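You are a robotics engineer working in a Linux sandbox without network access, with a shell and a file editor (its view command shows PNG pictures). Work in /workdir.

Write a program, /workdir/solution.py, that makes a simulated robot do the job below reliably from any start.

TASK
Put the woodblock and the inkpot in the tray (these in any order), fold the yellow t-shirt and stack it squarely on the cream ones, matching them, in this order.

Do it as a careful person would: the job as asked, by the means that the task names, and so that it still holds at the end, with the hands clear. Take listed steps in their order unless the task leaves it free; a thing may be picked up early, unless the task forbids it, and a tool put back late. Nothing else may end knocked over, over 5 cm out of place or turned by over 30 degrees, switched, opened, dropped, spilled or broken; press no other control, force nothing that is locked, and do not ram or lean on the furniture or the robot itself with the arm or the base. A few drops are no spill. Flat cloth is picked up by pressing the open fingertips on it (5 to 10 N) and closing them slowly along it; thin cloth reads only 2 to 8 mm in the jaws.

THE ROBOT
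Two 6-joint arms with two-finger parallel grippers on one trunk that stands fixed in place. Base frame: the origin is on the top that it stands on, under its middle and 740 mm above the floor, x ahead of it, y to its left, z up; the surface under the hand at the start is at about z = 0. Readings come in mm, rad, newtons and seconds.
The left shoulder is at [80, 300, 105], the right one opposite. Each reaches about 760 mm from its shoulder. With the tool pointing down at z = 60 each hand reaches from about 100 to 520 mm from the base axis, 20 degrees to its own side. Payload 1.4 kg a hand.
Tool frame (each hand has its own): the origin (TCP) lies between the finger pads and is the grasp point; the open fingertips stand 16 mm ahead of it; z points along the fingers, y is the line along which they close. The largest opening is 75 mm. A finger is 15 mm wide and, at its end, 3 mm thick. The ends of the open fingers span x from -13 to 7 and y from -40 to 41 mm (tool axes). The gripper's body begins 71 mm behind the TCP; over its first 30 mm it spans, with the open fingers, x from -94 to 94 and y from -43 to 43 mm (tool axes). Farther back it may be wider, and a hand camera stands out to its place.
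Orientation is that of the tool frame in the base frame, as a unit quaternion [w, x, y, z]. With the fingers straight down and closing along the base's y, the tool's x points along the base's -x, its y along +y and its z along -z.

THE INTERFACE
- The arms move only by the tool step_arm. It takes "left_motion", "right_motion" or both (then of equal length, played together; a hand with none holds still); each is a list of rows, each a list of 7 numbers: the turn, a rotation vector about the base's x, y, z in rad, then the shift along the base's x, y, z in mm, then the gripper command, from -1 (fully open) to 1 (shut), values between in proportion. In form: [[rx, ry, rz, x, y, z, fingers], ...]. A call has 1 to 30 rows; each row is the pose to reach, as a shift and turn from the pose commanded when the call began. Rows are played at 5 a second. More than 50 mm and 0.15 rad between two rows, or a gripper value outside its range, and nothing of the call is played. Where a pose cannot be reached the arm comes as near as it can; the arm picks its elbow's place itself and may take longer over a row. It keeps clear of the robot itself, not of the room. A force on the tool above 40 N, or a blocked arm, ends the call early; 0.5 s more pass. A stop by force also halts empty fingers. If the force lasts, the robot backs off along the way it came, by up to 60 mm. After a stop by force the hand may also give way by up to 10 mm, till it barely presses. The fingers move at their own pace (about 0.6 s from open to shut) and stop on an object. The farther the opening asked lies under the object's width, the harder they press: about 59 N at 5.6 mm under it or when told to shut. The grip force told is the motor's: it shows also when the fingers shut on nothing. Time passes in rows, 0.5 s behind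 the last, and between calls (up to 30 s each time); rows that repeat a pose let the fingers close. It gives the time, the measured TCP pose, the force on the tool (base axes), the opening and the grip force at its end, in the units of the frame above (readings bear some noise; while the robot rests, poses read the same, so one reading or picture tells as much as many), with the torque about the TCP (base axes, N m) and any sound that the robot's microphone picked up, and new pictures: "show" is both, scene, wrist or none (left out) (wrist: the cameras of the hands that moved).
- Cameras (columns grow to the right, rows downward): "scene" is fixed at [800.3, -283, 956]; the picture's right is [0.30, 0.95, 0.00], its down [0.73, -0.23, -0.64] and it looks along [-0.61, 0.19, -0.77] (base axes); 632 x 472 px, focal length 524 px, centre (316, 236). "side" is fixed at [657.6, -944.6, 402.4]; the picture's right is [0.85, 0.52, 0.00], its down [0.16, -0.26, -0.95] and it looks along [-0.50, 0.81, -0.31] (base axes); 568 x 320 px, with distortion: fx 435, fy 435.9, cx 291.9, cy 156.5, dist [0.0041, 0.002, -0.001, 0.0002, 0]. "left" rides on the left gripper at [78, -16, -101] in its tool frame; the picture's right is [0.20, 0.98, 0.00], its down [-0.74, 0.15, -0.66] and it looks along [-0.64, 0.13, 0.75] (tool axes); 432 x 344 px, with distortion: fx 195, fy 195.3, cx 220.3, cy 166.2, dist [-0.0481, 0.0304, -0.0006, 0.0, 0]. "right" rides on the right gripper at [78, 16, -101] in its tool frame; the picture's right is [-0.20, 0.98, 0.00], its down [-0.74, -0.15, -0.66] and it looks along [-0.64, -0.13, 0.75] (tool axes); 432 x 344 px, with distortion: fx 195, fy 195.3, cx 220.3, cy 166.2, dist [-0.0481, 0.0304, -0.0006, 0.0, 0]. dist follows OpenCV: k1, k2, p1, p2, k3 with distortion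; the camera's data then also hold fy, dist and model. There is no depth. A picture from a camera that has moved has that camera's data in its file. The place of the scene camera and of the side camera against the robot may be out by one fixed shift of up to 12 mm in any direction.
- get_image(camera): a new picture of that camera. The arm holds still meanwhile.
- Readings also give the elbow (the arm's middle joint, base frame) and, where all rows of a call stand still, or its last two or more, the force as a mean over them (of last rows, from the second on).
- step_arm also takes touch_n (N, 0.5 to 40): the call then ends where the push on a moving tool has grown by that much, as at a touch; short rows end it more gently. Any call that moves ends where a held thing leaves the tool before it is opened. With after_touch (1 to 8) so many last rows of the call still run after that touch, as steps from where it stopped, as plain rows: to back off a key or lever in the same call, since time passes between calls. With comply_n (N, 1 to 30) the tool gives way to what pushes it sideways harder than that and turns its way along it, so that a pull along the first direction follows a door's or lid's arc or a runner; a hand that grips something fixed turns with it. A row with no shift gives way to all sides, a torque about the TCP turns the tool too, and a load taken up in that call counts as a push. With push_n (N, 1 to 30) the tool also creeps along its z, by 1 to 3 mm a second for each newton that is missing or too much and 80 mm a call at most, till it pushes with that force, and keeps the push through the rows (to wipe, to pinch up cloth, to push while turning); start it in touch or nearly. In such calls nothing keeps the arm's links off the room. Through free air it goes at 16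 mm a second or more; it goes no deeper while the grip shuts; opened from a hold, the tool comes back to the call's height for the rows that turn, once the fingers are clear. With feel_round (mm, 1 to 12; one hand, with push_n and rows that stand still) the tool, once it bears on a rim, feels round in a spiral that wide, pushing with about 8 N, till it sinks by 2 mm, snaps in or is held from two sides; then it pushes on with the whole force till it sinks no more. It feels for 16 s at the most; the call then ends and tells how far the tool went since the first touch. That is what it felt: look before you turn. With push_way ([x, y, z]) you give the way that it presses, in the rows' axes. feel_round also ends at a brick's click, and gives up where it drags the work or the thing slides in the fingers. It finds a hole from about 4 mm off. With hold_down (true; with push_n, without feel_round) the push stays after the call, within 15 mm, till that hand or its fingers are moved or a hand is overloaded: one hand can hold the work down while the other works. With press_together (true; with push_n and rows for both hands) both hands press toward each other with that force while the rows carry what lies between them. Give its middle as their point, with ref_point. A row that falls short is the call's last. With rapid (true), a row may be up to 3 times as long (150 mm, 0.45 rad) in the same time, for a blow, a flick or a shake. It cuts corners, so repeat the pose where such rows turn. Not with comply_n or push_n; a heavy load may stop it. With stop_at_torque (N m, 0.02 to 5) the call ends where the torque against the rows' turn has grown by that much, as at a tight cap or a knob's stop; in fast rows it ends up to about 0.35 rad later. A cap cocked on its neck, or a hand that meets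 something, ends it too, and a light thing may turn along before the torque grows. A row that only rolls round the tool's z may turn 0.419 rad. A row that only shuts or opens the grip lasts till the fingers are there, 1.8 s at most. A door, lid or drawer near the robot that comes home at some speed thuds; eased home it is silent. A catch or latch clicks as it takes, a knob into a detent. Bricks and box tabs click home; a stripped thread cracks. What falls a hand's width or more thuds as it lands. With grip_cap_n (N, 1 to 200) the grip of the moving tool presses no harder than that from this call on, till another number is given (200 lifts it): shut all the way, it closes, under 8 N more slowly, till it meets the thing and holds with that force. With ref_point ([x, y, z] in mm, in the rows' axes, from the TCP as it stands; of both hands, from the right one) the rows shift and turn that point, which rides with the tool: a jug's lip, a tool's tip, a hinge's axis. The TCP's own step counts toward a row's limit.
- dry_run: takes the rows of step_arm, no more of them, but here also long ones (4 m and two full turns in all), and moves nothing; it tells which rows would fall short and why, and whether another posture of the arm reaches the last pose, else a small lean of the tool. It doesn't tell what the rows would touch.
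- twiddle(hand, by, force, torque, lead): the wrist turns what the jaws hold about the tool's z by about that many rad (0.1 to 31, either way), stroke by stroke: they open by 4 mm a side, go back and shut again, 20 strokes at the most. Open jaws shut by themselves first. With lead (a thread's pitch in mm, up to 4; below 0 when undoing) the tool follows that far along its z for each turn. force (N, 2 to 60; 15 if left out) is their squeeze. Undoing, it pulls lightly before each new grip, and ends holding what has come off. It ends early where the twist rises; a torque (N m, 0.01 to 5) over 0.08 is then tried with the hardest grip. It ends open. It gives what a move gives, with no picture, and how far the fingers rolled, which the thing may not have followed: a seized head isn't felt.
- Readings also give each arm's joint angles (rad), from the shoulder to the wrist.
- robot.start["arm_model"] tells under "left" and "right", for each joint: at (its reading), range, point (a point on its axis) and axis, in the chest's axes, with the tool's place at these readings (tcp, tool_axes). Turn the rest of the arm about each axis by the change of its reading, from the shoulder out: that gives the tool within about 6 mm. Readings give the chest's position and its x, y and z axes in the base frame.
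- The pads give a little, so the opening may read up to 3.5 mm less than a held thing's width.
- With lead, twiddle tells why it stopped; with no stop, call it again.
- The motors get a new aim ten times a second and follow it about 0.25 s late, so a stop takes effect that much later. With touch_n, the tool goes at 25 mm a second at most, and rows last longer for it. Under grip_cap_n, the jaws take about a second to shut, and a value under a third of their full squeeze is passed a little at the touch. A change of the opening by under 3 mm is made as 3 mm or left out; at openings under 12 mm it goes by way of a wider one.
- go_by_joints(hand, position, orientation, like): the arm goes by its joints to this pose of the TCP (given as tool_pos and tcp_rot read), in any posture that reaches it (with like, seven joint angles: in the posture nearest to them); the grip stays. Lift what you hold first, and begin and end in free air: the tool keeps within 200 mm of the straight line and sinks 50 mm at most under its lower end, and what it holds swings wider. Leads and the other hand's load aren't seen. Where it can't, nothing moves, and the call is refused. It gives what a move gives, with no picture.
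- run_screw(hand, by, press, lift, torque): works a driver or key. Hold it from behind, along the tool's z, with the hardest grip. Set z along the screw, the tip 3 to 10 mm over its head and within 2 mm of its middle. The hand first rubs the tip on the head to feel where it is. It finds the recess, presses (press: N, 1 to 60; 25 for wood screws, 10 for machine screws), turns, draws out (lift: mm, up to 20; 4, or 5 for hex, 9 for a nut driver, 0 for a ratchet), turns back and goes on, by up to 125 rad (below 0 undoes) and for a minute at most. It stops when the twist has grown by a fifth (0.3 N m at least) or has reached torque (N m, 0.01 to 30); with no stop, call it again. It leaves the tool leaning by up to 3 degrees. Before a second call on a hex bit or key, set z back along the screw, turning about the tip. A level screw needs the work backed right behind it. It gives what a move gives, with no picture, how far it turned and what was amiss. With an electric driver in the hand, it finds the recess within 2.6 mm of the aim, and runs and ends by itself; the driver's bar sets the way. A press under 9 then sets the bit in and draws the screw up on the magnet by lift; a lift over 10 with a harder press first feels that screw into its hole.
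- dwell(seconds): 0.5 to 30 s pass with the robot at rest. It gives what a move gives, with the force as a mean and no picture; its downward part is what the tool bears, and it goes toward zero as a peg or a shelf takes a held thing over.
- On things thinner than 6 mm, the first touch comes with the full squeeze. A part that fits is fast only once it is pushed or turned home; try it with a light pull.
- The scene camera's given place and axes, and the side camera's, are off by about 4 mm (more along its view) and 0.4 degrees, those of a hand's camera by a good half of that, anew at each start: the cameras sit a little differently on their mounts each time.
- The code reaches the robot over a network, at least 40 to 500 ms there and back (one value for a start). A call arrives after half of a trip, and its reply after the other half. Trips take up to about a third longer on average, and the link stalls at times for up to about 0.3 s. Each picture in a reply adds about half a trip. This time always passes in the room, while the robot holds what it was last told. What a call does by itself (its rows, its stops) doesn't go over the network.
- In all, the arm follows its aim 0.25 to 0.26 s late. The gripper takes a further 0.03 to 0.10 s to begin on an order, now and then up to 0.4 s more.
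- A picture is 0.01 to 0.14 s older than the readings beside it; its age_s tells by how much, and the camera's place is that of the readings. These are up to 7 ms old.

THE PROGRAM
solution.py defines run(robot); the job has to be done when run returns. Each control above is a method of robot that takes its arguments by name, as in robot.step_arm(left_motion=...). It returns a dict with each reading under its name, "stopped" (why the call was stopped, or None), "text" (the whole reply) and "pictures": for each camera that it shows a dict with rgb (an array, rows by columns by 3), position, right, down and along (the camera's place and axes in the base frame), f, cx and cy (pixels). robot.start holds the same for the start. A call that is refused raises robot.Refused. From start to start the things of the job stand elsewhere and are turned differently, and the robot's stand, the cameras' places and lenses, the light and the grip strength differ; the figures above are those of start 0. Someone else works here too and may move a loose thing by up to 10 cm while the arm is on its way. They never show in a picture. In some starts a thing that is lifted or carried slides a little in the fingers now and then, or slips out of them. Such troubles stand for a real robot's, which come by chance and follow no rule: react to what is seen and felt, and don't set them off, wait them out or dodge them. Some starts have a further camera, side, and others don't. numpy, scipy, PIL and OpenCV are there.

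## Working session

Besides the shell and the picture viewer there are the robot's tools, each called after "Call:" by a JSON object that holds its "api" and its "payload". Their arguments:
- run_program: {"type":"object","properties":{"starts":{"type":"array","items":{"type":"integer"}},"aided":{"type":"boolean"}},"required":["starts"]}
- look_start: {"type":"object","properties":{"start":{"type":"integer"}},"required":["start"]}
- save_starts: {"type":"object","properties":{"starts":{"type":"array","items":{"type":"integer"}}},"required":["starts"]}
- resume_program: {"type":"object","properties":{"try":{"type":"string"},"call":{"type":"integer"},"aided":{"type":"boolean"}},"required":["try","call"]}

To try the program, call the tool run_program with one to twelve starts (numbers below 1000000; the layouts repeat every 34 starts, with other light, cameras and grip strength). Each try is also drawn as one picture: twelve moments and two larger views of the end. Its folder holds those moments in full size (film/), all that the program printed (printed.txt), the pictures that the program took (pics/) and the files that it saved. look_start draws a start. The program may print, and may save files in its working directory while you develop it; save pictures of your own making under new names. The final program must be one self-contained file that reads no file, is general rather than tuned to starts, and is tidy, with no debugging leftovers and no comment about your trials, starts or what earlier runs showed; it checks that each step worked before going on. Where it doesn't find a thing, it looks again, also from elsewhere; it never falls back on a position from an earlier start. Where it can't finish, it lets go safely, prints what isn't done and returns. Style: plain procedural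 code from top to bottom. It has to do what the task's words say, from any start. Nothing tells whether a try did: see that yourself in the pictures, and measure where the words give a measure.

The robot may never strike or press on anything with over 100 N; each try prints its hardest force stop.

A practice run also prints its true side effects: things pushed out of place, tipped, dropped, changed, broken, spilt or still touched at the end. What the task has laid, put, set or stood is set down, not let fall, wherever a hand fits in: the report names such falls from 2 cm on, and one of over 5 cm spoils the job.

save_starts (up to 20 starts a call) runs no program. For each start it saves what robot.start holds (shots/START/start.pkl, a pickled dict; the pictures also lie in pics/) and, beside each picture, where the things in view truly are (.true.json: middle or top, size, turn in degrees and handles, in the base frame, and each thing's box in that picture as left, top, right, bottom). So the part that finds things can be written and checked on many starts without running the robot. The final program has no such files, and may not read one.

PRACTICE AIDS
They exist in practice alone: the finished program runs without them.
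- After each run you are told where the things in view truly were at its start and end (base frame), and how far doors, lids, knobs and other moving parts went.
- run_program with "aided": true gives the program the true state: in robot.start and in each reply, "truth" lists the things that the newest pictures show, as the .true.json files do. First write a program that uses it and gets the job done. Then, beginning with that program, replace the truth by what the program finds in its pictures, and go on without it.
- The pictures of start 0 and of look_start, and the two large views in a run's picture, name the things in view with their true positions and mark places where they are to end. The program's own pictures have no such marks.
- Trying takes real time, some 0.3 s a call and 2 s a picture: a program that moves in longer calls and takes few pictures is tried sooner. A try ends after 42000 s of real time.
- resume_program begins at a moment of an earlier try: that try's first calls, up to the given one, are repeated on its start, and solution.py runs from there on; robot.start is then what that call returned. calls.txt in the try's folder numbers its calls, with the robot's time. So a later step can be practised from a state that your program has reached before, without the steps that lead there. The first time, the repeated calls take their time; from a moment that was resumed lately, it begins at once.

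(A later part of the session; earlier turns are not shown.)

```bash
cd /workdir; cat src/b_eyes.py; cat src/c_hands.py
```

```text
# ---------------------------------------------------------------- seeing

# Maps show the table from above, on this grid.
CELL = 2.0
CORNER = np.array([0.0, -840.0])
GRID = np.stack(np.meshgrid(np.arange(0, 680, CELL), np.arange(-840, 760, CELL), indexing="ij"), -1)
SQUARE = np.array([[-0.5, -0.5], [0.5, -0.5], [0.5, 0.5], [-0.5, 0.5]])
PILE_TOP, PILE_LENGTH, PILE_WIDTH, BOARD_WIDTH, TRAY_FLOOR = 48.0, 229.0, 189.0, 220.0, 10.0
PILE_OUTLINE = np.array([[-98, -55], [-86, -89], [103, -80], [108, 0], [103, 80], [-86, 89], [-98, 55]], float)
# Each rigid thing's outline in its own frame, and the heights of its foot and its top.
SHAPES = {"tray": (SQUARE * [85, 180], 6.0, 28.0),
          "pile": (PILE_OUTLINE, PILE_TOP, PILE_TOP),
          "pile's corner": (PILE_OUTLINE, 10.0, PILE_TOP),
          "inkpot": (21 * unit(np.arange(0, 360, 20)).T, 0.0, 40.0),
          "woodblock": (SQUARE * [48, 36], 0.0, 20.0)}
# The shirt's upper edge: how far it lies below the neck's points, at these distances from its middle.
EDGE_ACROSS, EDGE_BELOW = [0, 25, 40, 54, 67, 100, 140], [13, 12, 8, 0, 10, 29, 45]


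def project(camera, points):
    """Pixels of points, and their depths."""
    rays = np.asarray(points, float) - camera["position"]
    depth = rays @ camera["along"]
    x, y = (rays @ camera[axis] / np.maximum(depth, 1.0) for axis in ("right", "down"))
    x, y = np.clip(x, -3, 3), np.clip(y, -3, 3)
    if camera.get("dist") is not None:
        k1, k2, p1, p2, k3 = camera["dist"]
        r = np.minimum(x * x + y * y, 3.0)
        scale = 1 + r * (k1 + r * (k2 + r * k3))
        x, y = (x * scale + 2 * p1 * x * y + p2 * (r + 2 * x * x), y * scale + p1 * (r + 2 * y * y) + 2 * p2 * x * y)
    pixels = np.stack([camera["f"] * x + camera["cx"], camera.get("fy", camera["f"]) * y + camera["cy"]], -1)
    return pixels, depth


def from_above(camera, image, z, grid=GRID):
    """An image of the camera's, drawn onto a level grid at height z; 0 where the camera does not look."""
    pixels, depth = project(camera, at_height(grid, z))
    pixels = np.where(depth[..., None] > 1, pixels, -9).astype(np.float32)
    return cv2.remap(image.astype(np.float32), pixels[..., 0], pixels[..., 1], cv2.INTER_LINEAR)


def read_map(image, points):
    """The values of a map at points on the table."""
    cells = ((np.asarray(points) - CORNER) / CELL).astype(np.float32)
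    flat = cells.reshape(-1, 2)
    flat = np.pad(flat, ((0, -len(flat) % 256), (0, 0))).reshape(-1, 256, 2)
    values = cv2.remap(image.astype(np.float32), flat[..., 1], flat[..., 0], cv2.INTER_LINEAR)
    return values.ravel()[:cells.size // 2].reshape(cells.shape[:-1])


def pixels_in(camera, points):
    """The pixels that the hull of these points covers."""
    hull = cv2.convexHull(project(camera, points)[0].astype(np.int32))
    return cv2.fillConvexPoly(np.zeros(camera["rgb"].shape[:2], np.uint8), hull, 1)


def shadow_of(camera, balls, margin):
    """The pixels that these balls of an arm cover."""
    mask = np.zeros(camera["rgb"].shape[:2], np.uint8)
    pixels, depths = project(camera, balls)
    for pixel, depth, radius in zip(pixels, depths, RADII):
        if depth > radius:
            cv2.circle(mask, tuple(pixel.astype(int)), int(camera["f"] * (radius + margin) / depth), 1, -1)
    return mask > 0


def own_fingers(camera, hand):
    """The pixels of a hand's camera that show the hand itself."""
    half = now[hand + "_grip_width"] / 2
    parts = [[(x, side * (half + y), z) for x, y, z in
              ((6, -1, 1), (6, 5, 1), (-13, -1, 1), (-13, 5, 1), (-80, -1, -80), (-80, 27, -80),
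               (-2, -1, -80), (-2, 27, -75), (-2, 25, -62))] for side in (-1, 1)]
    parts.append([(x, y, z) for x in (-4, -90) for y in (-58, 58) for z in (-84, -150)])
    mask = np.max([pixels_in(camera, tip_of(hand) + np.array(part) @ tool_axes(hand).T) for part in parts], 0)
    return cv2.dilate(mask, np.ones((7, 7), np.uint8)) > 0


def hues(camera):
    """A picture's colours as logarithms: red over green, green over blue, and green."""
    red, green, blue = np.moveaxis(np.log(cv2.GaussianBlur(camera["rgb"].astype(np.float32), (0, 0), 0.7) + 4), 2, 0)
    return np.stack([red - green, green - blue, green], -1)


def table_hues(camera):
    """The colour of the bare table in this camera, against which all other colours are judged."""
    samples = from_above(camera, hues(camera), 0.0, GRID[50:235:3, 210:720:3]).reshape(-1, 3)
    grey = samples[(abs(samples[:, :2] - [-0.03, 0.12]).max(1) < 0.2) & (samples[:, 2] > 3)]
    return np.median(grey[grey[:, 2] > np.median(grey[:, 2]) - 0.4], 0)


def look(name):
    """The newest picture of a camera, with its colours, its field (middle, radius) and what the arms leave free."""
    pictures = now["pictures"] if name in now["pictures"] else now["robot"].get_image(camera=name)["pictures"]
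    camera = dict(pictures[name])
    camera["position"] = camera["position"] + now["scene shift"] * (name == "scene")
    camera["field"] = (tip_of(name), 330) if name in HANDS else (BASE["left"] + [270, -100, 0], 560)
    camera["warm"], camera["golden"], camera["bright"] = np.moveaxis(hues(camera) - now["table"][name], 2, 0)
    covered = [own_fingers(camera, hand) if hand == name else shadow_of(camera, balls_of(hand), 12) for hand in HANDS]
    camera["free"] = ~(covered[0] | covered[1])
    return camera


def likeness(camera, name):
    """+1 where a picture has this thing's colour, -1 where it has another, 0 where something is in the way."""
    warm, golden, bright = camera["warm"], camera["golden"], camera["bright"]
    margins = {"tray": (-golden - 0.24, -warm - 0.05),
               "pile": ((bright - 0.25) / 2, 0.11 - golden),
               "pile's corner": (2 * (warm - 0.04), 0.16 - golden, golden + 0.16),
               "inkpot": (golden / 2 - warm - 0.12, golden + 0.06, -warm - 0.06),
               "woodblock": ((warm + golden - 0.18) / 2, warm + 0.08, golden - warm + 0.09),
               "shirt": (golden - 0.37, golden - 1.3 * warm - 0.14)}[name]
    score = np.clip(np.min(margins, 0) / 0.06, -1, 1)
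    if name == "pile's corner":
        # Close up, the pile's top may be too bright to show any colour.
        score = np.where((camera["rgb"].min(-1) > 210) & (bright > 0.2), 1, score)
    if name == "woodblock":
        # The board's edge and the pile's side have much the same colour as the block.
        edge = [(*placed(now["tray"], along, across), z)
                for along in (-56, 316) for across, z in ((85, 6), (116, 6), (90, 45))]
        score = np.where(pixels_in(camera, edge), np.minimum(score, 0), score)
    cover = {"tray": "inkpot", "pile": "shirt"}.get(name)
    clear = camera["free"] & (likeness(camera, cover) <= 0) if cover else camera["free"]
    return np.where(clear, score, np.maximum(score, 0) * (name != "pile"))


def fit_shape(camera, score, name, guess, lift):
    """The frame near guess in which a thing's silhouette best covers its colour, and the goodness of that fit."""
    outline, foot, top = SHAPES[name]
    size = np.linalg.norm(outline, axis=1).max()
    cell = size / 70
    steps = np.arange(-130, 131) * cell
    seen = from_above(camera, score, top + lift, guess[:2] + np.stack(np.meshgrid(steps, steps, indexing="ij"), -1))
    eye = np.asarray(camera["position"])
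    shrink = (eye[2] - top - lift) / (eye[2] - foot - lift)

    def masks(frame):
        """The thing's top, and its top with its sides."""
        corners = np.array([placed(frame, *corner) for corner in outline])
        for points in (corners, np.vstack([corners, eye[:2] + shrink * (corners - eye[:2])])):
            cells = np.round(16 * ((points - guess[:2])[:, ::-1] / cell + 130)).astype(np.int32)
            yield cv2.fillConvexPoly(np.zeros(seen.shape, np.uint8), cv2.convexHull(cells), 1, shift=4)

    on_top, on_sides = np.minimum(seen, 0) * 0.7, np.maximum(seen, 0.3 * seen)

    def cover(frame):
        """Its top must have its colour; its sides, which may lie in shade, count for less."""
        return sum(cv2.mean(values, mask)[0] * cv2.countNonZero(mask)
                   for values, mask in zip((on_top, on_sides), masks(frame)))

    turns = {"woodblock": range(0, 180, 30), "tray": (-20, 0, 20), "pile": (-20, 0, 20)}.get(name, [0])
    frames = [np.add(guess, [0, 0, turn]) for turn in turns]
    may_turn = name not in ("inkpot", "pile's corner")
    moves = np.vstack([np.zeros(3), np.eye(3), -np.eye(3)]) * [1, 1, 70 / size * may_turn]
    for step in np.repeat([8, 4, 2, 1], 5) * cell:
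        frames = [max(frame + step * moves, key=cover) for frame in frames]
        frames = sorted(frames, key=cover)[-1 if step < 5 * cell else 0:]
    face, whole = masks(frames[-1])
    ring = cv2.dilate(whole, np.ones((41, 41))) - cv2.dilate(whole, np.ones((11, 11)))
    return frames[-1], cv2.mean(np.maximum(seen, 0), face)[0] - 2 * cv2.mean(np.maximum(seen, 0), ring)[0]


def find(name, camera, field=None, lift=0.0, misses=()):
    """The frame of a rigid thing that this picture shows within a field, or None; misses were tried in vain."""
    outline, _, top = SHAPES[name]
    near, within = field or camera["field"]
    score = likeness(camera, name)
    seen = np.maximum(from_above(camera, score, top + lift), 0)
    width = np.ptp(outline, axis=0).mean() / CELL
    response = cv2.blur(seen, (int(width),) * 2) - cv2.blur(seen, (int(2.5 * width),) * 2)
    response[np.linalg.norm(GRID - near[:2], axis=-1) > within] = 0
    fits = [(None, 0.35 if name == "tray" else 0.55)]
    for _ in range(3):
        peak = np.unravel_index(response.argmax(), response.shape)
        if response[peak] > 0.2:
            frame, goodness = fit_shape(camera, score, name, np.append(GRID[peak], 0), lift)
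            fits.append((frame, goodness - 0.2 * sum(np.linalg.norm(frame[:2] - miss[:2]) < 40 for miss in misses)))
        response[np.linalg.norm(GRID - GRID[peak], axis=-1) < 1.2 * width * CELL] = 0
    now.setdefault("fits", []).append((name, [round(fit[1], 2) for fit in fits[1:]]))  # dev
    return max(fits, key=lambda fit: fit[1])[0]


def pile_beside(hand, pile):
    """The pile's frame as told by its corner next to a hand's fingertips, where the hand's tilt matters least."""
    camera = look(hand)
    circle = at_height(tip_of(hand)[:2] + 70 * unit(np.arange(0, 360, 10)).T, PILE_TOP)
    near = pixels_in(camera, circle) * camera["free"]
    return fit_shape(camera, likeness(camera, "pile's corner") * near, "pile's corner", pile, 0)[0]


def behind_pile(camera, pile):
    """A map of the table that the pile hides from a camera."""
    eye = np.asarray(camera["position"])
    crossing = GRID + (eye[:2] - GRID) * PILE_TOP / eye[2]
    return (abs(in_frame(pile, crossing)) < [PILE_LENGTH / 2, PILE_WIDTH / 2]).all(-1)


def shirt_map(camera, z):
    """The yellow shirt from above: +1 on it (its print too), -1 beside it, 0 where that is not seen."""
    steep = np.linalg.norm(GRID - camera["position"][:2], axis=-1) < 2.2 * (camera["position"][2] - z)
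    seen = from_above(camera, likeness(camera, "shirt"), z) * steep
    yellow = cv2.morphologyEx((seen > 0.1).astype(np.uint8), cv2.MORPH_OPEN, np.ones((3, 3)))
    # The shirt is the largest yellow patch, with those that only a finger or an arm parts from it.
    covered = from_above(camera, ~camera["free"], z) * cv2.dilate(yellow, np.ones((31, 31))) > 0
    labels = cv2.connectedComponents(cv2.dilate(yellow | covered, np.ones((3, 3))))[1] * yellow
    patch = yellow * (labels == np.bincount(labels.ravel(), yellow.ravel()).argmax()) * (yellow.sum() > 150)
    cv2.drawContours(patch, cv2.findContours(patch, cv2.RETR_EXTERNAL, cv2.CHAIN_APPROX_NONE)[0], -1, 1, -1)
    core, near = cv2.erode(patch, np.ones((3, 3))) > 0, cv2.dilate(patch, np.ones((5, 5))) > 0
    return np.where(core, 1, np.where(near, seen, -abs(seen))).astype(np.float32)


def distance_to_edge(shirt):
    """Signed distance to the shirt's edge, positive outside."""
    inside = (shirt > 0).astype(np.uint8)
    outward, inward = (np.minimum(cv2.distanceTransform(mask, cv2.DIST_L2, 5), 99) for mask in (1 - inside, inside))
    return CELL * (outward - inward + inside - 0.5)


def find_collar(shirt, guess, doubt, span, buried):
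    """The misfit and the frame of the shirt's upper edge (between the neck's points, down the body) near a guess.

    span is the stretch of that edge to look at; buried is the misfit of a piece that has more cloth beyond it.
    """
    across = np.linspace(*span, 45)
    line = np.stack([np.interp(abs(across), EDGE_ACROSS, EDGE_BELOW), across], -1)
    weights = np.interp(abs(across), [70, 132], [1, 0.5])
    # The back of the neck may lie lower than it does on a flat shirt.
    leeway = np.interp(abs(across), [20, 50], [0.3, 1])
    distance = distance_to_edge(shirt)

    def misfit(frames):
        """The mean distance from the line in each of these frames to the edge that is seen."""
        along = unit(frames[:, 2]).T[:, None]
        points = frames[:, None, :2] + line[:, :1] * along + line[:, 1:] * along[..., ::-1] * [-1, 1]
        beyond, outside = read_map(shirt, points - 9 * along), read_map(distance, points)
        errors = np.where(abs(beyond) < 0.05, 3, np.minimum(np.maximum(-outside, outside * leeway), 9))
        return np.where(beyond > 0.5, buried, errors) @ weights / weights.sum()

    steps = np.stack(np.meshgrid(*[np.linspace(-1, 1, 25)] * 3), -1).reshape(-1, 3)
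    frames = guess + steps * doubt
    for spread in (0.12, 0.02):
        costs = misfit(frames) + 0.6 * (((frames - guess) / doubt) ** 2).sum(1)
        frames = frames[costs.argmin()] + steps[::7] * spread * doubt
    return misfit(frames).min(), frames[misfit(frames).argmin()]


def edge_along(shirt, start, heading, length):
    """How far from start, going along heading, the shirt is first seen; nan where its edge is hidden."""
    steps = np.arange(0.0, length)
    values = read_map(shirt, start + steps[:, None] * unit(heading))
    first = np.argmax(values > 0.1)
    return steps[first] - 0.5 if first > 4 and values[first - 4] < -0.3 else np.nan


def end_of(shirt, heading, radius, near=None):
    """The middle of the cloth within radius of the shirt's farthest point along heading, or None."""
    points = GRID[shirt > 0]
    if near is not None:
        points = points[np.linalg.norm(points - near[:2], axis=1) < 70]
    if len(points) < 100:
        return None
    tip = points[np.argsort(points @ unit(heading))[-6:]].mean(0)
    return points[np.linalg.norm(points - tip, axis=1) < radius].mean(0)


def inside_edge(shirt, point, inward, inset, doubt):
    """The point so far inside the shirt's edge, on the line through a point near it; that point if no edge is seen."""
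    depth = edge_along(shirt, point - (inset + doubt + 5) * unit(inward), inward, 2 * doubt + 5)
    return point if np.isnan(depth) else point + (depth - doubt - 5) * unit(inward)


# ---------------------------------------------------------------- moves of the hands

TRAVEL, HOVER = 140.0, 36.0


def here(hand):
    """Where a hand stands, as a waypoint."""
    return np.array([*tip_of(hand), attitude_of(hand)[0]])


def holds(hand):
    """Whether a hand is shut on something."""
    return now["opening"][hand] == 0 and now[hand + "_grip_width"] > 0.5


def swing(hand, goal, yaw, opening):
    """Waypoints up to the height of travel and round the arm's base to goal."""
    start = here(hand)
    start[2] = max(start[2], TRAVEL)
    polar = [(np.linalg.norm(point[:2] - BASE[hand][:2]), radial(hand, point), point[2], roll - radial(hand, point))
             for point, roll in ((start, start[3]), (np.asarray(goal), yaw))]
    return [start] + [(*(BASE[hand][:2] + r * unit(heading)), z, heading + roll, opening)
                      for r, heading, z, roll in np.linspace(*polar, 4)[1:]]


def hidden(balls, points):
    """Which of the points an arm hides from the scene camera."""
    rays = points - now["scene"]["position"]
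    rays /= np.linalg.norm(rays, axis=1, keepdims=True)
    centres = balls - now["scene"]["position"]
    return ((centres ** 2).sum(1) - (rays @ centres.T) ** 2 < (RADII + 15) ** 2).any(1)


def parking(hand, points):
    """Waypoints to the nearest place where an arm hides least of these points."""
    options = []
    for heading in range(-105, 61, 15) if hand == "right" else range(-30, 61, 15):
        for radius in (220, 380) if heading <= 30 else (220,):
            tip = np.array([*(BASE[hand][:2] + radius * unit(heading)), 170])
            strain, balls = arm_shape(hand, tip, attitude(heading, 10, 0))
            cost = hidden(balls, points).mean() + np.linalg.norm(tip - tip_of(hand)) / 8000
            options.append((cost + strain / 10 + (abs(tip[1]) < 140), heading, *tip))
    _, heading, *tip = min(options)
    return swing(hand, tip, heading, now["opening"][hand])


def clear_view(frame, length, width, z):
    """The scene camera's picture of a rectangle, taken with the arms out of the way; of two if one will not do."""
    points = at_height([placed(frame, a * length, b * width) for a in np.linspace(-0.5, 0.5, 9)
                        for b in np.linspace(-0.5, 0.5, 9)], z)
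    pictures = []
    while len(pictures) < 2 and len(points) > 4:
        move({hand: parking(hand, points) for hand in HANDS}, 600, show="scene")
        pictures.append(look("scene"))
        points = points[hidden(balls_of("left"), points) | hidden(balls_of("right"), points)]
    first, last = pictures[0], pictures[-1]
    return first | {key: np.where(first["free"], first[key], last[key]) for key in ("warm", "golden", "bright", "free")}


def views(frame, length, width, z):
    """Pictures of a rectangle, as many as it takes: the scene camera's, then a hand's from several places."""
    yield clear_view(frame, length, width, z)
    hand = "left" if frame[1] > -100 else "right"
    radius = np.clip(np.linalg.norm(frame[:2] - BASE[hand][:2]) - 90, 210, 380)
    for heading in radial(hand, frame) + np.array([0, -20, 20]):
        spot = (*(BASE[hand][:2] + radius * unit(heading)), 230)
        move(giving_way({hand: swing(hand, spot, heading, 75)}), 500, wait=1, show="wrist")
        yield look(hand)


def locate(name, frame, length, width, misses=()):
    """The frame of a rigid thing that is expected in or near a rectangle."""
    for camera in views(frame, length, width, 20):
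        found = find(name, camera, misses=misses)
        if found is not None:
            return found
    raise Trouble(f"the {name} is nowhere to be seen")


def let_go(hands, opening, **options):
    """Opens the fingers and draws them back and up; a tilted hand rises so that its lower finger does not dig in."""
    rows = {}
    for hand in hands:
        tip, axes, width = tip_of(hand), tool_axes(hand), now[hand + "_grip_width"]
        lift = (opening - width) / 2 * abs(axes[2, 1])
        rows[hand] = [(tip - back * axes[:, 2] + [0, 0, rise + lift], axes, width + share * (opening - width))
                      for back, rise, share in ((0, 0, 0.6), (0, 0, 1), (12, 3, 1), (25, 20, 1))]
    play(rows, **options)


def giving_way(ways):
    """The ways, and one for the other hand: if it holds cloth, it stays and may tilt; else it steps aside if near."""
    for hand, outward in zip(HANDS, (1, -1)):
        if hand not in ways and holds(hand):
            return ways | {hand: [tip_of(hand)]}
        if hand not in ways:
            edge = max(outward * point[1] for point in ways[OTHER[hand]]) + 260
            if outward * tip_of(hand)[1] < edge:
                return ways | {hand: swing(hand, (290, outward * max(edge + 30, 300), 170), 0, now["opening"][hand])}
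    return ways


def hover(points, yaws, z, opening, **wishes):
    """Brings open hands just over their points, each with the easiest of its yaws; returns their leans."""
    _, yaws, leans = best_grips({hand: grip_options(hand, (*points[hand], z), yaws[hand], wishes.get(hand, 0))
                                 for hand in points})
    ways = {hand: swing(hand, (*point, 110 + z / 2), yaws[hand], opening) + [(*point, z + HOVER, yaws[hand], opening)]
            for hand, point in points.items()}
    move(giving_way(ways), 500, leans, wait=1, show="wrist")
    return leans


def pinch(points, z, leans, opening, widths, force, nudges, tilt=(0, 0, 0)):
    """Presses the open fingertips on the cloth and shuts them; tilt is a rotation vector that sets them truly level.

    A hand that holds less or more than widths tries again, shifted by the first or the second of its nudges.
    """
    for tries_left in (2, 1, 0):
        aims = {}
        for hand, point in points.items():
            # A leaning hand slides forward as it presses.
            aim = point - leans[hand] / 4 * unit(here(hand)[3])
            aims[hand] = [(*aim, max(tip_of(hand)[2], z + 25), here(hand)[3], opening), (*aim, z + 7)]
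        move(giving_way(aims), 100, {hand: leans[hand] for hand in points})
        if any(tilt):
            turn = Rotation.from_rotvec(tilt).as_matrix()
            play({hand: [(tip_of(hand), turn @ tool_axes(hand), opening)] for hand in points})
        play({hand: [(tip_of(hand), tool_axes(hand), share * opening) for share in (1, 1, 1, 0.6, 0.25, 0)]
              for hand in points}, push_n=force, push_way=[0, 0, -1])
        if now["stopped"]:
            play({hand: [(tip_of(hand), tool_axes(hand), 0)] for hand in points})
        held = {hand: now[hand + "_grip_width"] for hand in points}
        now.setdefault("notes", []).append(("held", held))  # dev
        points = {hand: point + nudges[hand][int(held[hand] > widths[1])] for hand, point in points.items()
                  if held[hand] < 1.1 or tries_left and not widths[0] <= held[hand] <= widths[1]}
        if not points:
            return
        let_go(points, opening)
        force = 10
    raise Trouble("the fingers do not get hold of the shirt")


def carry(ways, speed, **options):
    """Moves hands that hold the shirt, and makes sure that they still do."""
    move(ways, speed, **options)
    if not all(holds(hand) or now["opening"][hand] > 0 for hand in ways):
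        raise Trouble("the shirt has slipped out of the fingers")


def upright(hand, waypoint):
    """The lean with which a hand can end level at a waypoint; none where that would strain the arm."""
    cost, _, leans = best_grips({hand: grip_options(hand, waypoint[:3], [(waypoint[3], 0)])})
    return leans if cost < 1.5 else {}


def allowance(droop, height):
    """How much farther out and higher a drooping hand aims: it points down when it is low, and ahead when high."""
    return droop * np.array([np.interp(height, [30, 170, 350], shares) for shares in ([1, 0.65, 0.35], [0.3, 0.8, 1])])


def reach(frame, hand, along, radius):
    """How far to the left of a frame's axis, so far along it, a hand is at this radius from its arm's base."""
    base = in_frame(frame, BASE[hand])
    return base[1] + np.sqrt(max(radius ** 2 - (along - base[0]) ** 2, 0))
```

```bash
cd /workdir; ls dev | tr '\n' ' '
```

```text
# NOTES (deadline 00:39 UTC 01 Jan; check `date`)
## Simulator cost
- run_program: 12 starts run in PARALLEL, ~50 real s per sim s (30 alone); cloth at rest ~6. push_n pinches are very slow (4-13 sim s). Reply is ~1000 tokens/start + prints -> print little, log to log.pkl.
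- A row out of reach ends the call with stopped=None (text has 'out of reach'); own IK in dev/kin.py matches readings.
- "arm would meet the robot's body" when right TCP is within ~150 mm of its base (60,-300).
## Layouts (34, shots/N has start.pkl + truth; truths.txt)
- heap has the same shape in all layouts (shift + yaw 142..177 of centre->neck). Heap frame u->neck: sleeve C corner (78,-98), other C corner (118,-27), sleeve D corner (-94,79); truth own C (72,-84), D (-72,61).
- table front edge x=480..580, right edge y=-770..-420; board right edge y=-162..+255 (mostly ~-110), pile y=-27..376, collar of the pile toward the robot. Arm plate x<100,y -400..-200.
- left arm pinch reach r<=640 from (60,300) (tilt<=35-40, camera low), tool-down reach 468.
## Shirt: two-layer tube, body ~325 wide x ~440, sleeves droop, span ~500, fern on front. Target 189x229.
- run 004: right drags C to the left arm, left pinches C, right pinches D, lift+stretch (span 450-490), drag toward robot -> nearly flat, FRONT UP, collar (100 mm) flopped under, sleeve C often twisted. Hanging, front faces +x.
## Files: dev/kin.py (ik/fk), dev/lib1.py (motion lib), dev/util.py (proj, topview, log, pics), dev/mont.py, dev/fake.py
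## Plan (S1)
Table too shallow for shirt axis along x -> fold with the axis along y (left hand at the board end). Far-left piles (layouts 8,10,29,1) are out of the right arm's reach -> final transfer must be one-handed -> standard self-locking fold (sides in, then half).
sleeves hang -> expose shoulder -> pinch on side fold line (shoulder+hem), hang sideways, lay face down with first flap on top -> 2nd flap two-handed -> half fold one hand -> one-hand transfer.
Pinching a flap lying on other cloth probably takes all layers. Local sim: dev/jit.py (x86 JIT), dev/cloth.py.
## Context 2: use 23:42 UTC 31 Dec as the hard deadline.
P8 (primary): A drag C, B sleeve hang+lay, mid-pinch half fold (2 hands, lay away from robot, chest up), pinch on side fold line (collar end + fold end), Z-lay on the pile.
all.py b.sh b_eyes006.py bench.txt bs.py build.sh chk.sh chk2.sh cl.py clean024.py cloth.py ctx.py ends.txt fake.py fin.py gaps.py jit.py kin.py lab.py lib0.py lib1.py lint.py mont.py moved.py notes.py p1.py p13.py p14.py p16.py p17.py p19.py p2.py p_probe006.py pair.sh piles.py probe006.py r.sh replay.py sheet.py sim.py spy.py src008 src010 src011 src012 src014 src015 src016 src017 src020 src021 src022 src023 src024 strip.py sub.py t1.py t10.py t11.py t12.py t13.py t14.py t15.py t16.py t17.py t18.py t19.py t2.py t20.py t21.py t22.py t23.py t24.py t25.py t26.py t27.py t28.py t29.py t3.py t30.py t31.py t32.py t33.py t34.py t35.py t36.py t37.py t38.py t39.py t4.py t40.py t41.py t42.py t43.py t44.py t45.py t46.py t47.py t48.py t49.py t5.py t50.py t51.py t52.py t53.py t54.py t55.py t56.py t57.py t58.py t59.py t6.py t60.py t61.py t62.py t63.py t64.py t65.py t66.py t67.py t68.py t69.py t7.py t8.py t9.py two.sh util.py var.py var_sight.py wall.py wr.py 
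```

```bash
cd /workdir; cat dev/spy.py dev/piles.py dev/var.py dev/build.sh dev/fin.py dev/cl.py; ls; ls tries 2>/dev/null | head -50
```

```text
# ---------------------------------------------------------------- practice logger
import pickle,time,os,sys
LOG=[];TRUTH={};TAG=['start'];VAR={}
class Spy:
    def __init__(s,robot): s.r=robot;s.Refused=robot.Refused;s.start=s.keep(robot.start,None)
    def keep(s,r,args):
        for x in r.get('truth') or []:
            n=x['name']
            if n=='tray' and 'top' in x: n='traytop'
            if n.startswith('folded'): n='cream%d'%(x['centre'][2]>30)
            TRUTH[n]=x
        q={k:v for k,v in r.items() if k!='pictures'};q['cams']={c:{k:v for k,v in p.items() if k!='rgb'} for c,p in (r.get('pictures') or {}).items()}
        if LOG: LOG[-1]['notes']=now.pop('notes',[])+now.pop('fits',[])
        LOG.append(dict(tag=TAG[0],args=args,r=q,wall=time.time(),strain=now.pop('strain',None),opening=dict(now.get('opening',{})),state={k:now[k] for k in('scene shift',) if k in now}))
        with open('log.pkl','wb') as f: pickle.dump(LOG,f)
        if r.get('stopped') or 'out of reach' in r.get('text',''): print('STOP',TAG[0],r.get('stopped'),[l[:120] for l in r['text'].split('\n') if 'out of reach' in l])
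        r={k:v for k,v in r.items() if k!='truth'};r.setdefault('pictures',{});return r
    def name(s):
        f=sys._getframe(2);ns=[]
        while f and f.f_code.co_name!='run': ns.append(f.f_code.co_name);f=f.f_back
        ns=[n for n in ns[::-1] if n not in('move','play','fold_shirt','stack_shirt','main','side_look')];TAG[0]='.'.join(ns[:1]+ns[1:][-1:])
    def step_arm(s,**k):
        s.name()
        if 'show' not in k:
            if TAG[0] in('halve.carry','fold_sides.carry') and not any(now['opening'].values()) and sum(e['tag']==TAG[0] and 'scene' in e['r']['cams'] for e in LOG)<2 and len(k['left_motion'])<30: k['show']='scene'
            elif TAG[0].endswith('.pinch') and k.get('push_n'): k['show']='wrist'
        r=s.keep(s.r.step_arm(**k),k)
        if k.get('show')=='scene' and not any(now['opening'].values()) and 'side' in s.start['pictures'] and VAR.get('side',1): s.keep(s.r.get_image(camera='side'),{})
        return r
    def get_image(s,**k): s.name();return s.keep(s.r.get_image(**k),k)
def note(*a): now.setdefault('notes',[]).append(a)
def say(*a): note(*a);print(*[np.round(x,1) if isinstance(x,(float,np.ndarray,np.floating)) else x for x in a])
def side_look():
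    if 'side' in now['robot'].start['pictures']: now['robot'].get_image(camera='side')
main=run
def run(robot):
    spy=Spy(robot)
    try:
        if 'before' in globals(): before(spy)
        main(spy)
        if 'after' in globals(): after()
    except Exception as e:
        import traceback;print('TROUBLE',repr(e)[:200],[t.lineno for t in traceback.extract_tb(e.__traceback__)])
    LOG[-1]['notes']=now.pop('notes',[])+now.pop('fits',[])
    with open('log.pkl','wb') as f: pickle.dump(LOG,f)
PILES=[(359,42),(431,231),(401,40),(430,-12),(412,34),(415,97),(362,-27),(394,28),(453,308),(339,78),(421,364),(409,147),(366,27),(382,62),(368,34),(388,93),(370,-19),(353,-2),(373,79),(410,190),(364,-21),(342,5),(389,-15),(433,110),(404,100),(398,7),(387,58),(371,-3),(378,4),(463,376),(370,-3),(356,91),(407,36),(402,20)]
def truepile(): b=TRUTH['cream1'];return np.array([*b['centre'][:2],b['yaw']%180-90])
def layout(): c=TRUTH['cream1']['centre'] if 'cream1' in TRUTH else (0,0);return int(np.argmin([np.hypot(*np.subtract(p,c[:2])) for p in PILES]))
def report(t):
    y=TRUTH['yellow t-shirt'];c=in_frame(truepile(),y['corners']);note(t,c.min(0),c.max(0),in_frame(truepile(),y['neck']),y['top_z']-48)
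def wrist_views(pile):
    move({'right':swing('right',(300,-330,170),0,50)},600)
    for a,b in((40,-40),(-70,40)):
        p=placed(pile,a,b);move({'left':swing('left',(*p,170),0,75)},500,show='wrist')


def before(spy):
    k=VAR['k']=layout() if 'cream1' in TRUTH else -1
_pat=pat;_flaws=flaws
def pat(pile):
    now['robot'].get_image(camera='scene');side_look()
    if TRUTH: report('laid')
    _pat(pile)
def flaws(pile):
    w=_flaws(pile);side_look()
    if TRUTH: report('end')
    wrist_views(pile)
    return w
#!/bin/bash
# build.sh [extra parts]: solution.py = src + extras; without extras the '# dev' lines are left out
cd /workdir; if [ $# = 0 ]; then cat src/[a-f]_*.py | grep -v '  # dev$' > solution.py; else cat src/[a-f]_*.py "$@" > solution.py; fi; wc -l solution.py
"""fin.py run ids(:k): scene crop, side crop, two wrist views of the finished stack"""
import sys;sys.path.insert(0,'/workdir/dev')
from ctx import *
run=int(sys.argv[1]);ims=[];labs=[]
for spec in sys.argv[2:]:
    i,k=map(int,(spec+':0').split(':')[:2]);L=util.log(run,i)
    ends=[n for n,e in enumerate(L) if any(x[0]=='end' for x in e.get('notes',[]))];n=ends[k]
    P=[*[x for e in L[:n+1] for x in e['r'].get('truth') or [] if x['name'].startswith('folded') and x['centre'][2]>30][-1]['centre'][:2],55]
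    sc=max(m for m in range(n+1) if 'scene' in L[m]['r']['cams']);ims.append(util.crop(pic(run,i,L,sc,'scene'),P,360,400));labs.append('%d'%i)
    if 'side' in L[n]['r']['cams']: ims.append(util.crop(pic(run,i,L,n,'side'),P,360,400))
    else: ims.append(np.zeros((400,400,3),np.uint8))
    labs.append('')
    for m in [m for m in range(n+1,len(L)) if 'left' in L[m]['r']['cams']][:2]:
        ims.append(pic(run,i,L,m,'left')['rgb'][...,::-1].copy());labs.append(L[m]['tag'])
mont(ims,'/workdir/pics/m.png',4,400,labs)
"""the program's eyes on the pictures of a clean run (no log): hands are placed by their cameras"""
import sys;sys.path.insert(0,'/workdir/dev')
from ctx import *
from scipy.spatial.transform import Rotation as Rot
np.set_printoptions(precision=1,suppress=True,linewidth=200,legacy='1.25')
g=parts('a','b','c','d','e');now=g['now']
S0=util.start(0);MOUNT={}
for h in('left','right'):
    R=Rot.from_quat(np.roll(S0[h+'_tcp_rot'],-1)).as_matrix();c=S0['pictures'][h]
    MOUNT[h]=(R.T@(c['position']-S0[h+'_tool_pos']),R.T@np.array([c['right'],c['down'],c['along']]).T)
def files(run,i,cam=''): return sorted(glob.glob(f'/workdir/runs/{run:03d}_start{i}/pics/*{cam}.png'))
def put(h,c,width=75):
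    R=np.array([c['right'],c['down'],c['along']]).T@MOUNT[h][1].T;R=Rot.from_matrix(R)
    now[h+'_tool_pos']=c['position']-R.apply(MOUNT[h][0]);now[h+'_tcp_rot']=np.roll(R.as_quat(),1);now[h+'_grip_width']=width
def away(h):
    now[h+'_tool_pos']=g['BASE'][h]+[-50,250*(1 if h=='left' else -1),170];now[h+'_tcp_rot']=np.roll(Rot.from_matrix(g['attitude'](100*(1 if h=='left' else -1),10,0)).as_quat(),1)
def setup(run,i):
    d=f'/workdir/runs/{run:03d}_start{i}/pics/';P={c:util.load(d+f'000_{c}.png') for c in('scene','left','right')}
    begin(g,dict(S0,pictures=P))
def see(run,i,n,cam,width=75):
    c=util.load(f'/workdir/runs/{run:03d}_start{i}/pics/{n:03d}_{cam}.png');now['pictures']={cam:c}
    for h in('left','right'): put(h,c,width) if h==cam else away(h)
    c=g['look'](cam)
    if cam=='scene': c['free']=c['free']|True
    return c
def mark(c,P,im,col):
    u=g['project'](c,np.array(P,float))[0];cv2.circle(im,tuple(np.round(u).astype(int).tolist()),3,col,-1)
globals().update({k:v for k,v in g.items() if k[0]!='_' and k not in('np','cv2')})
dev
pics
runs
shots
solution.py
src
start0
truths.txt
```

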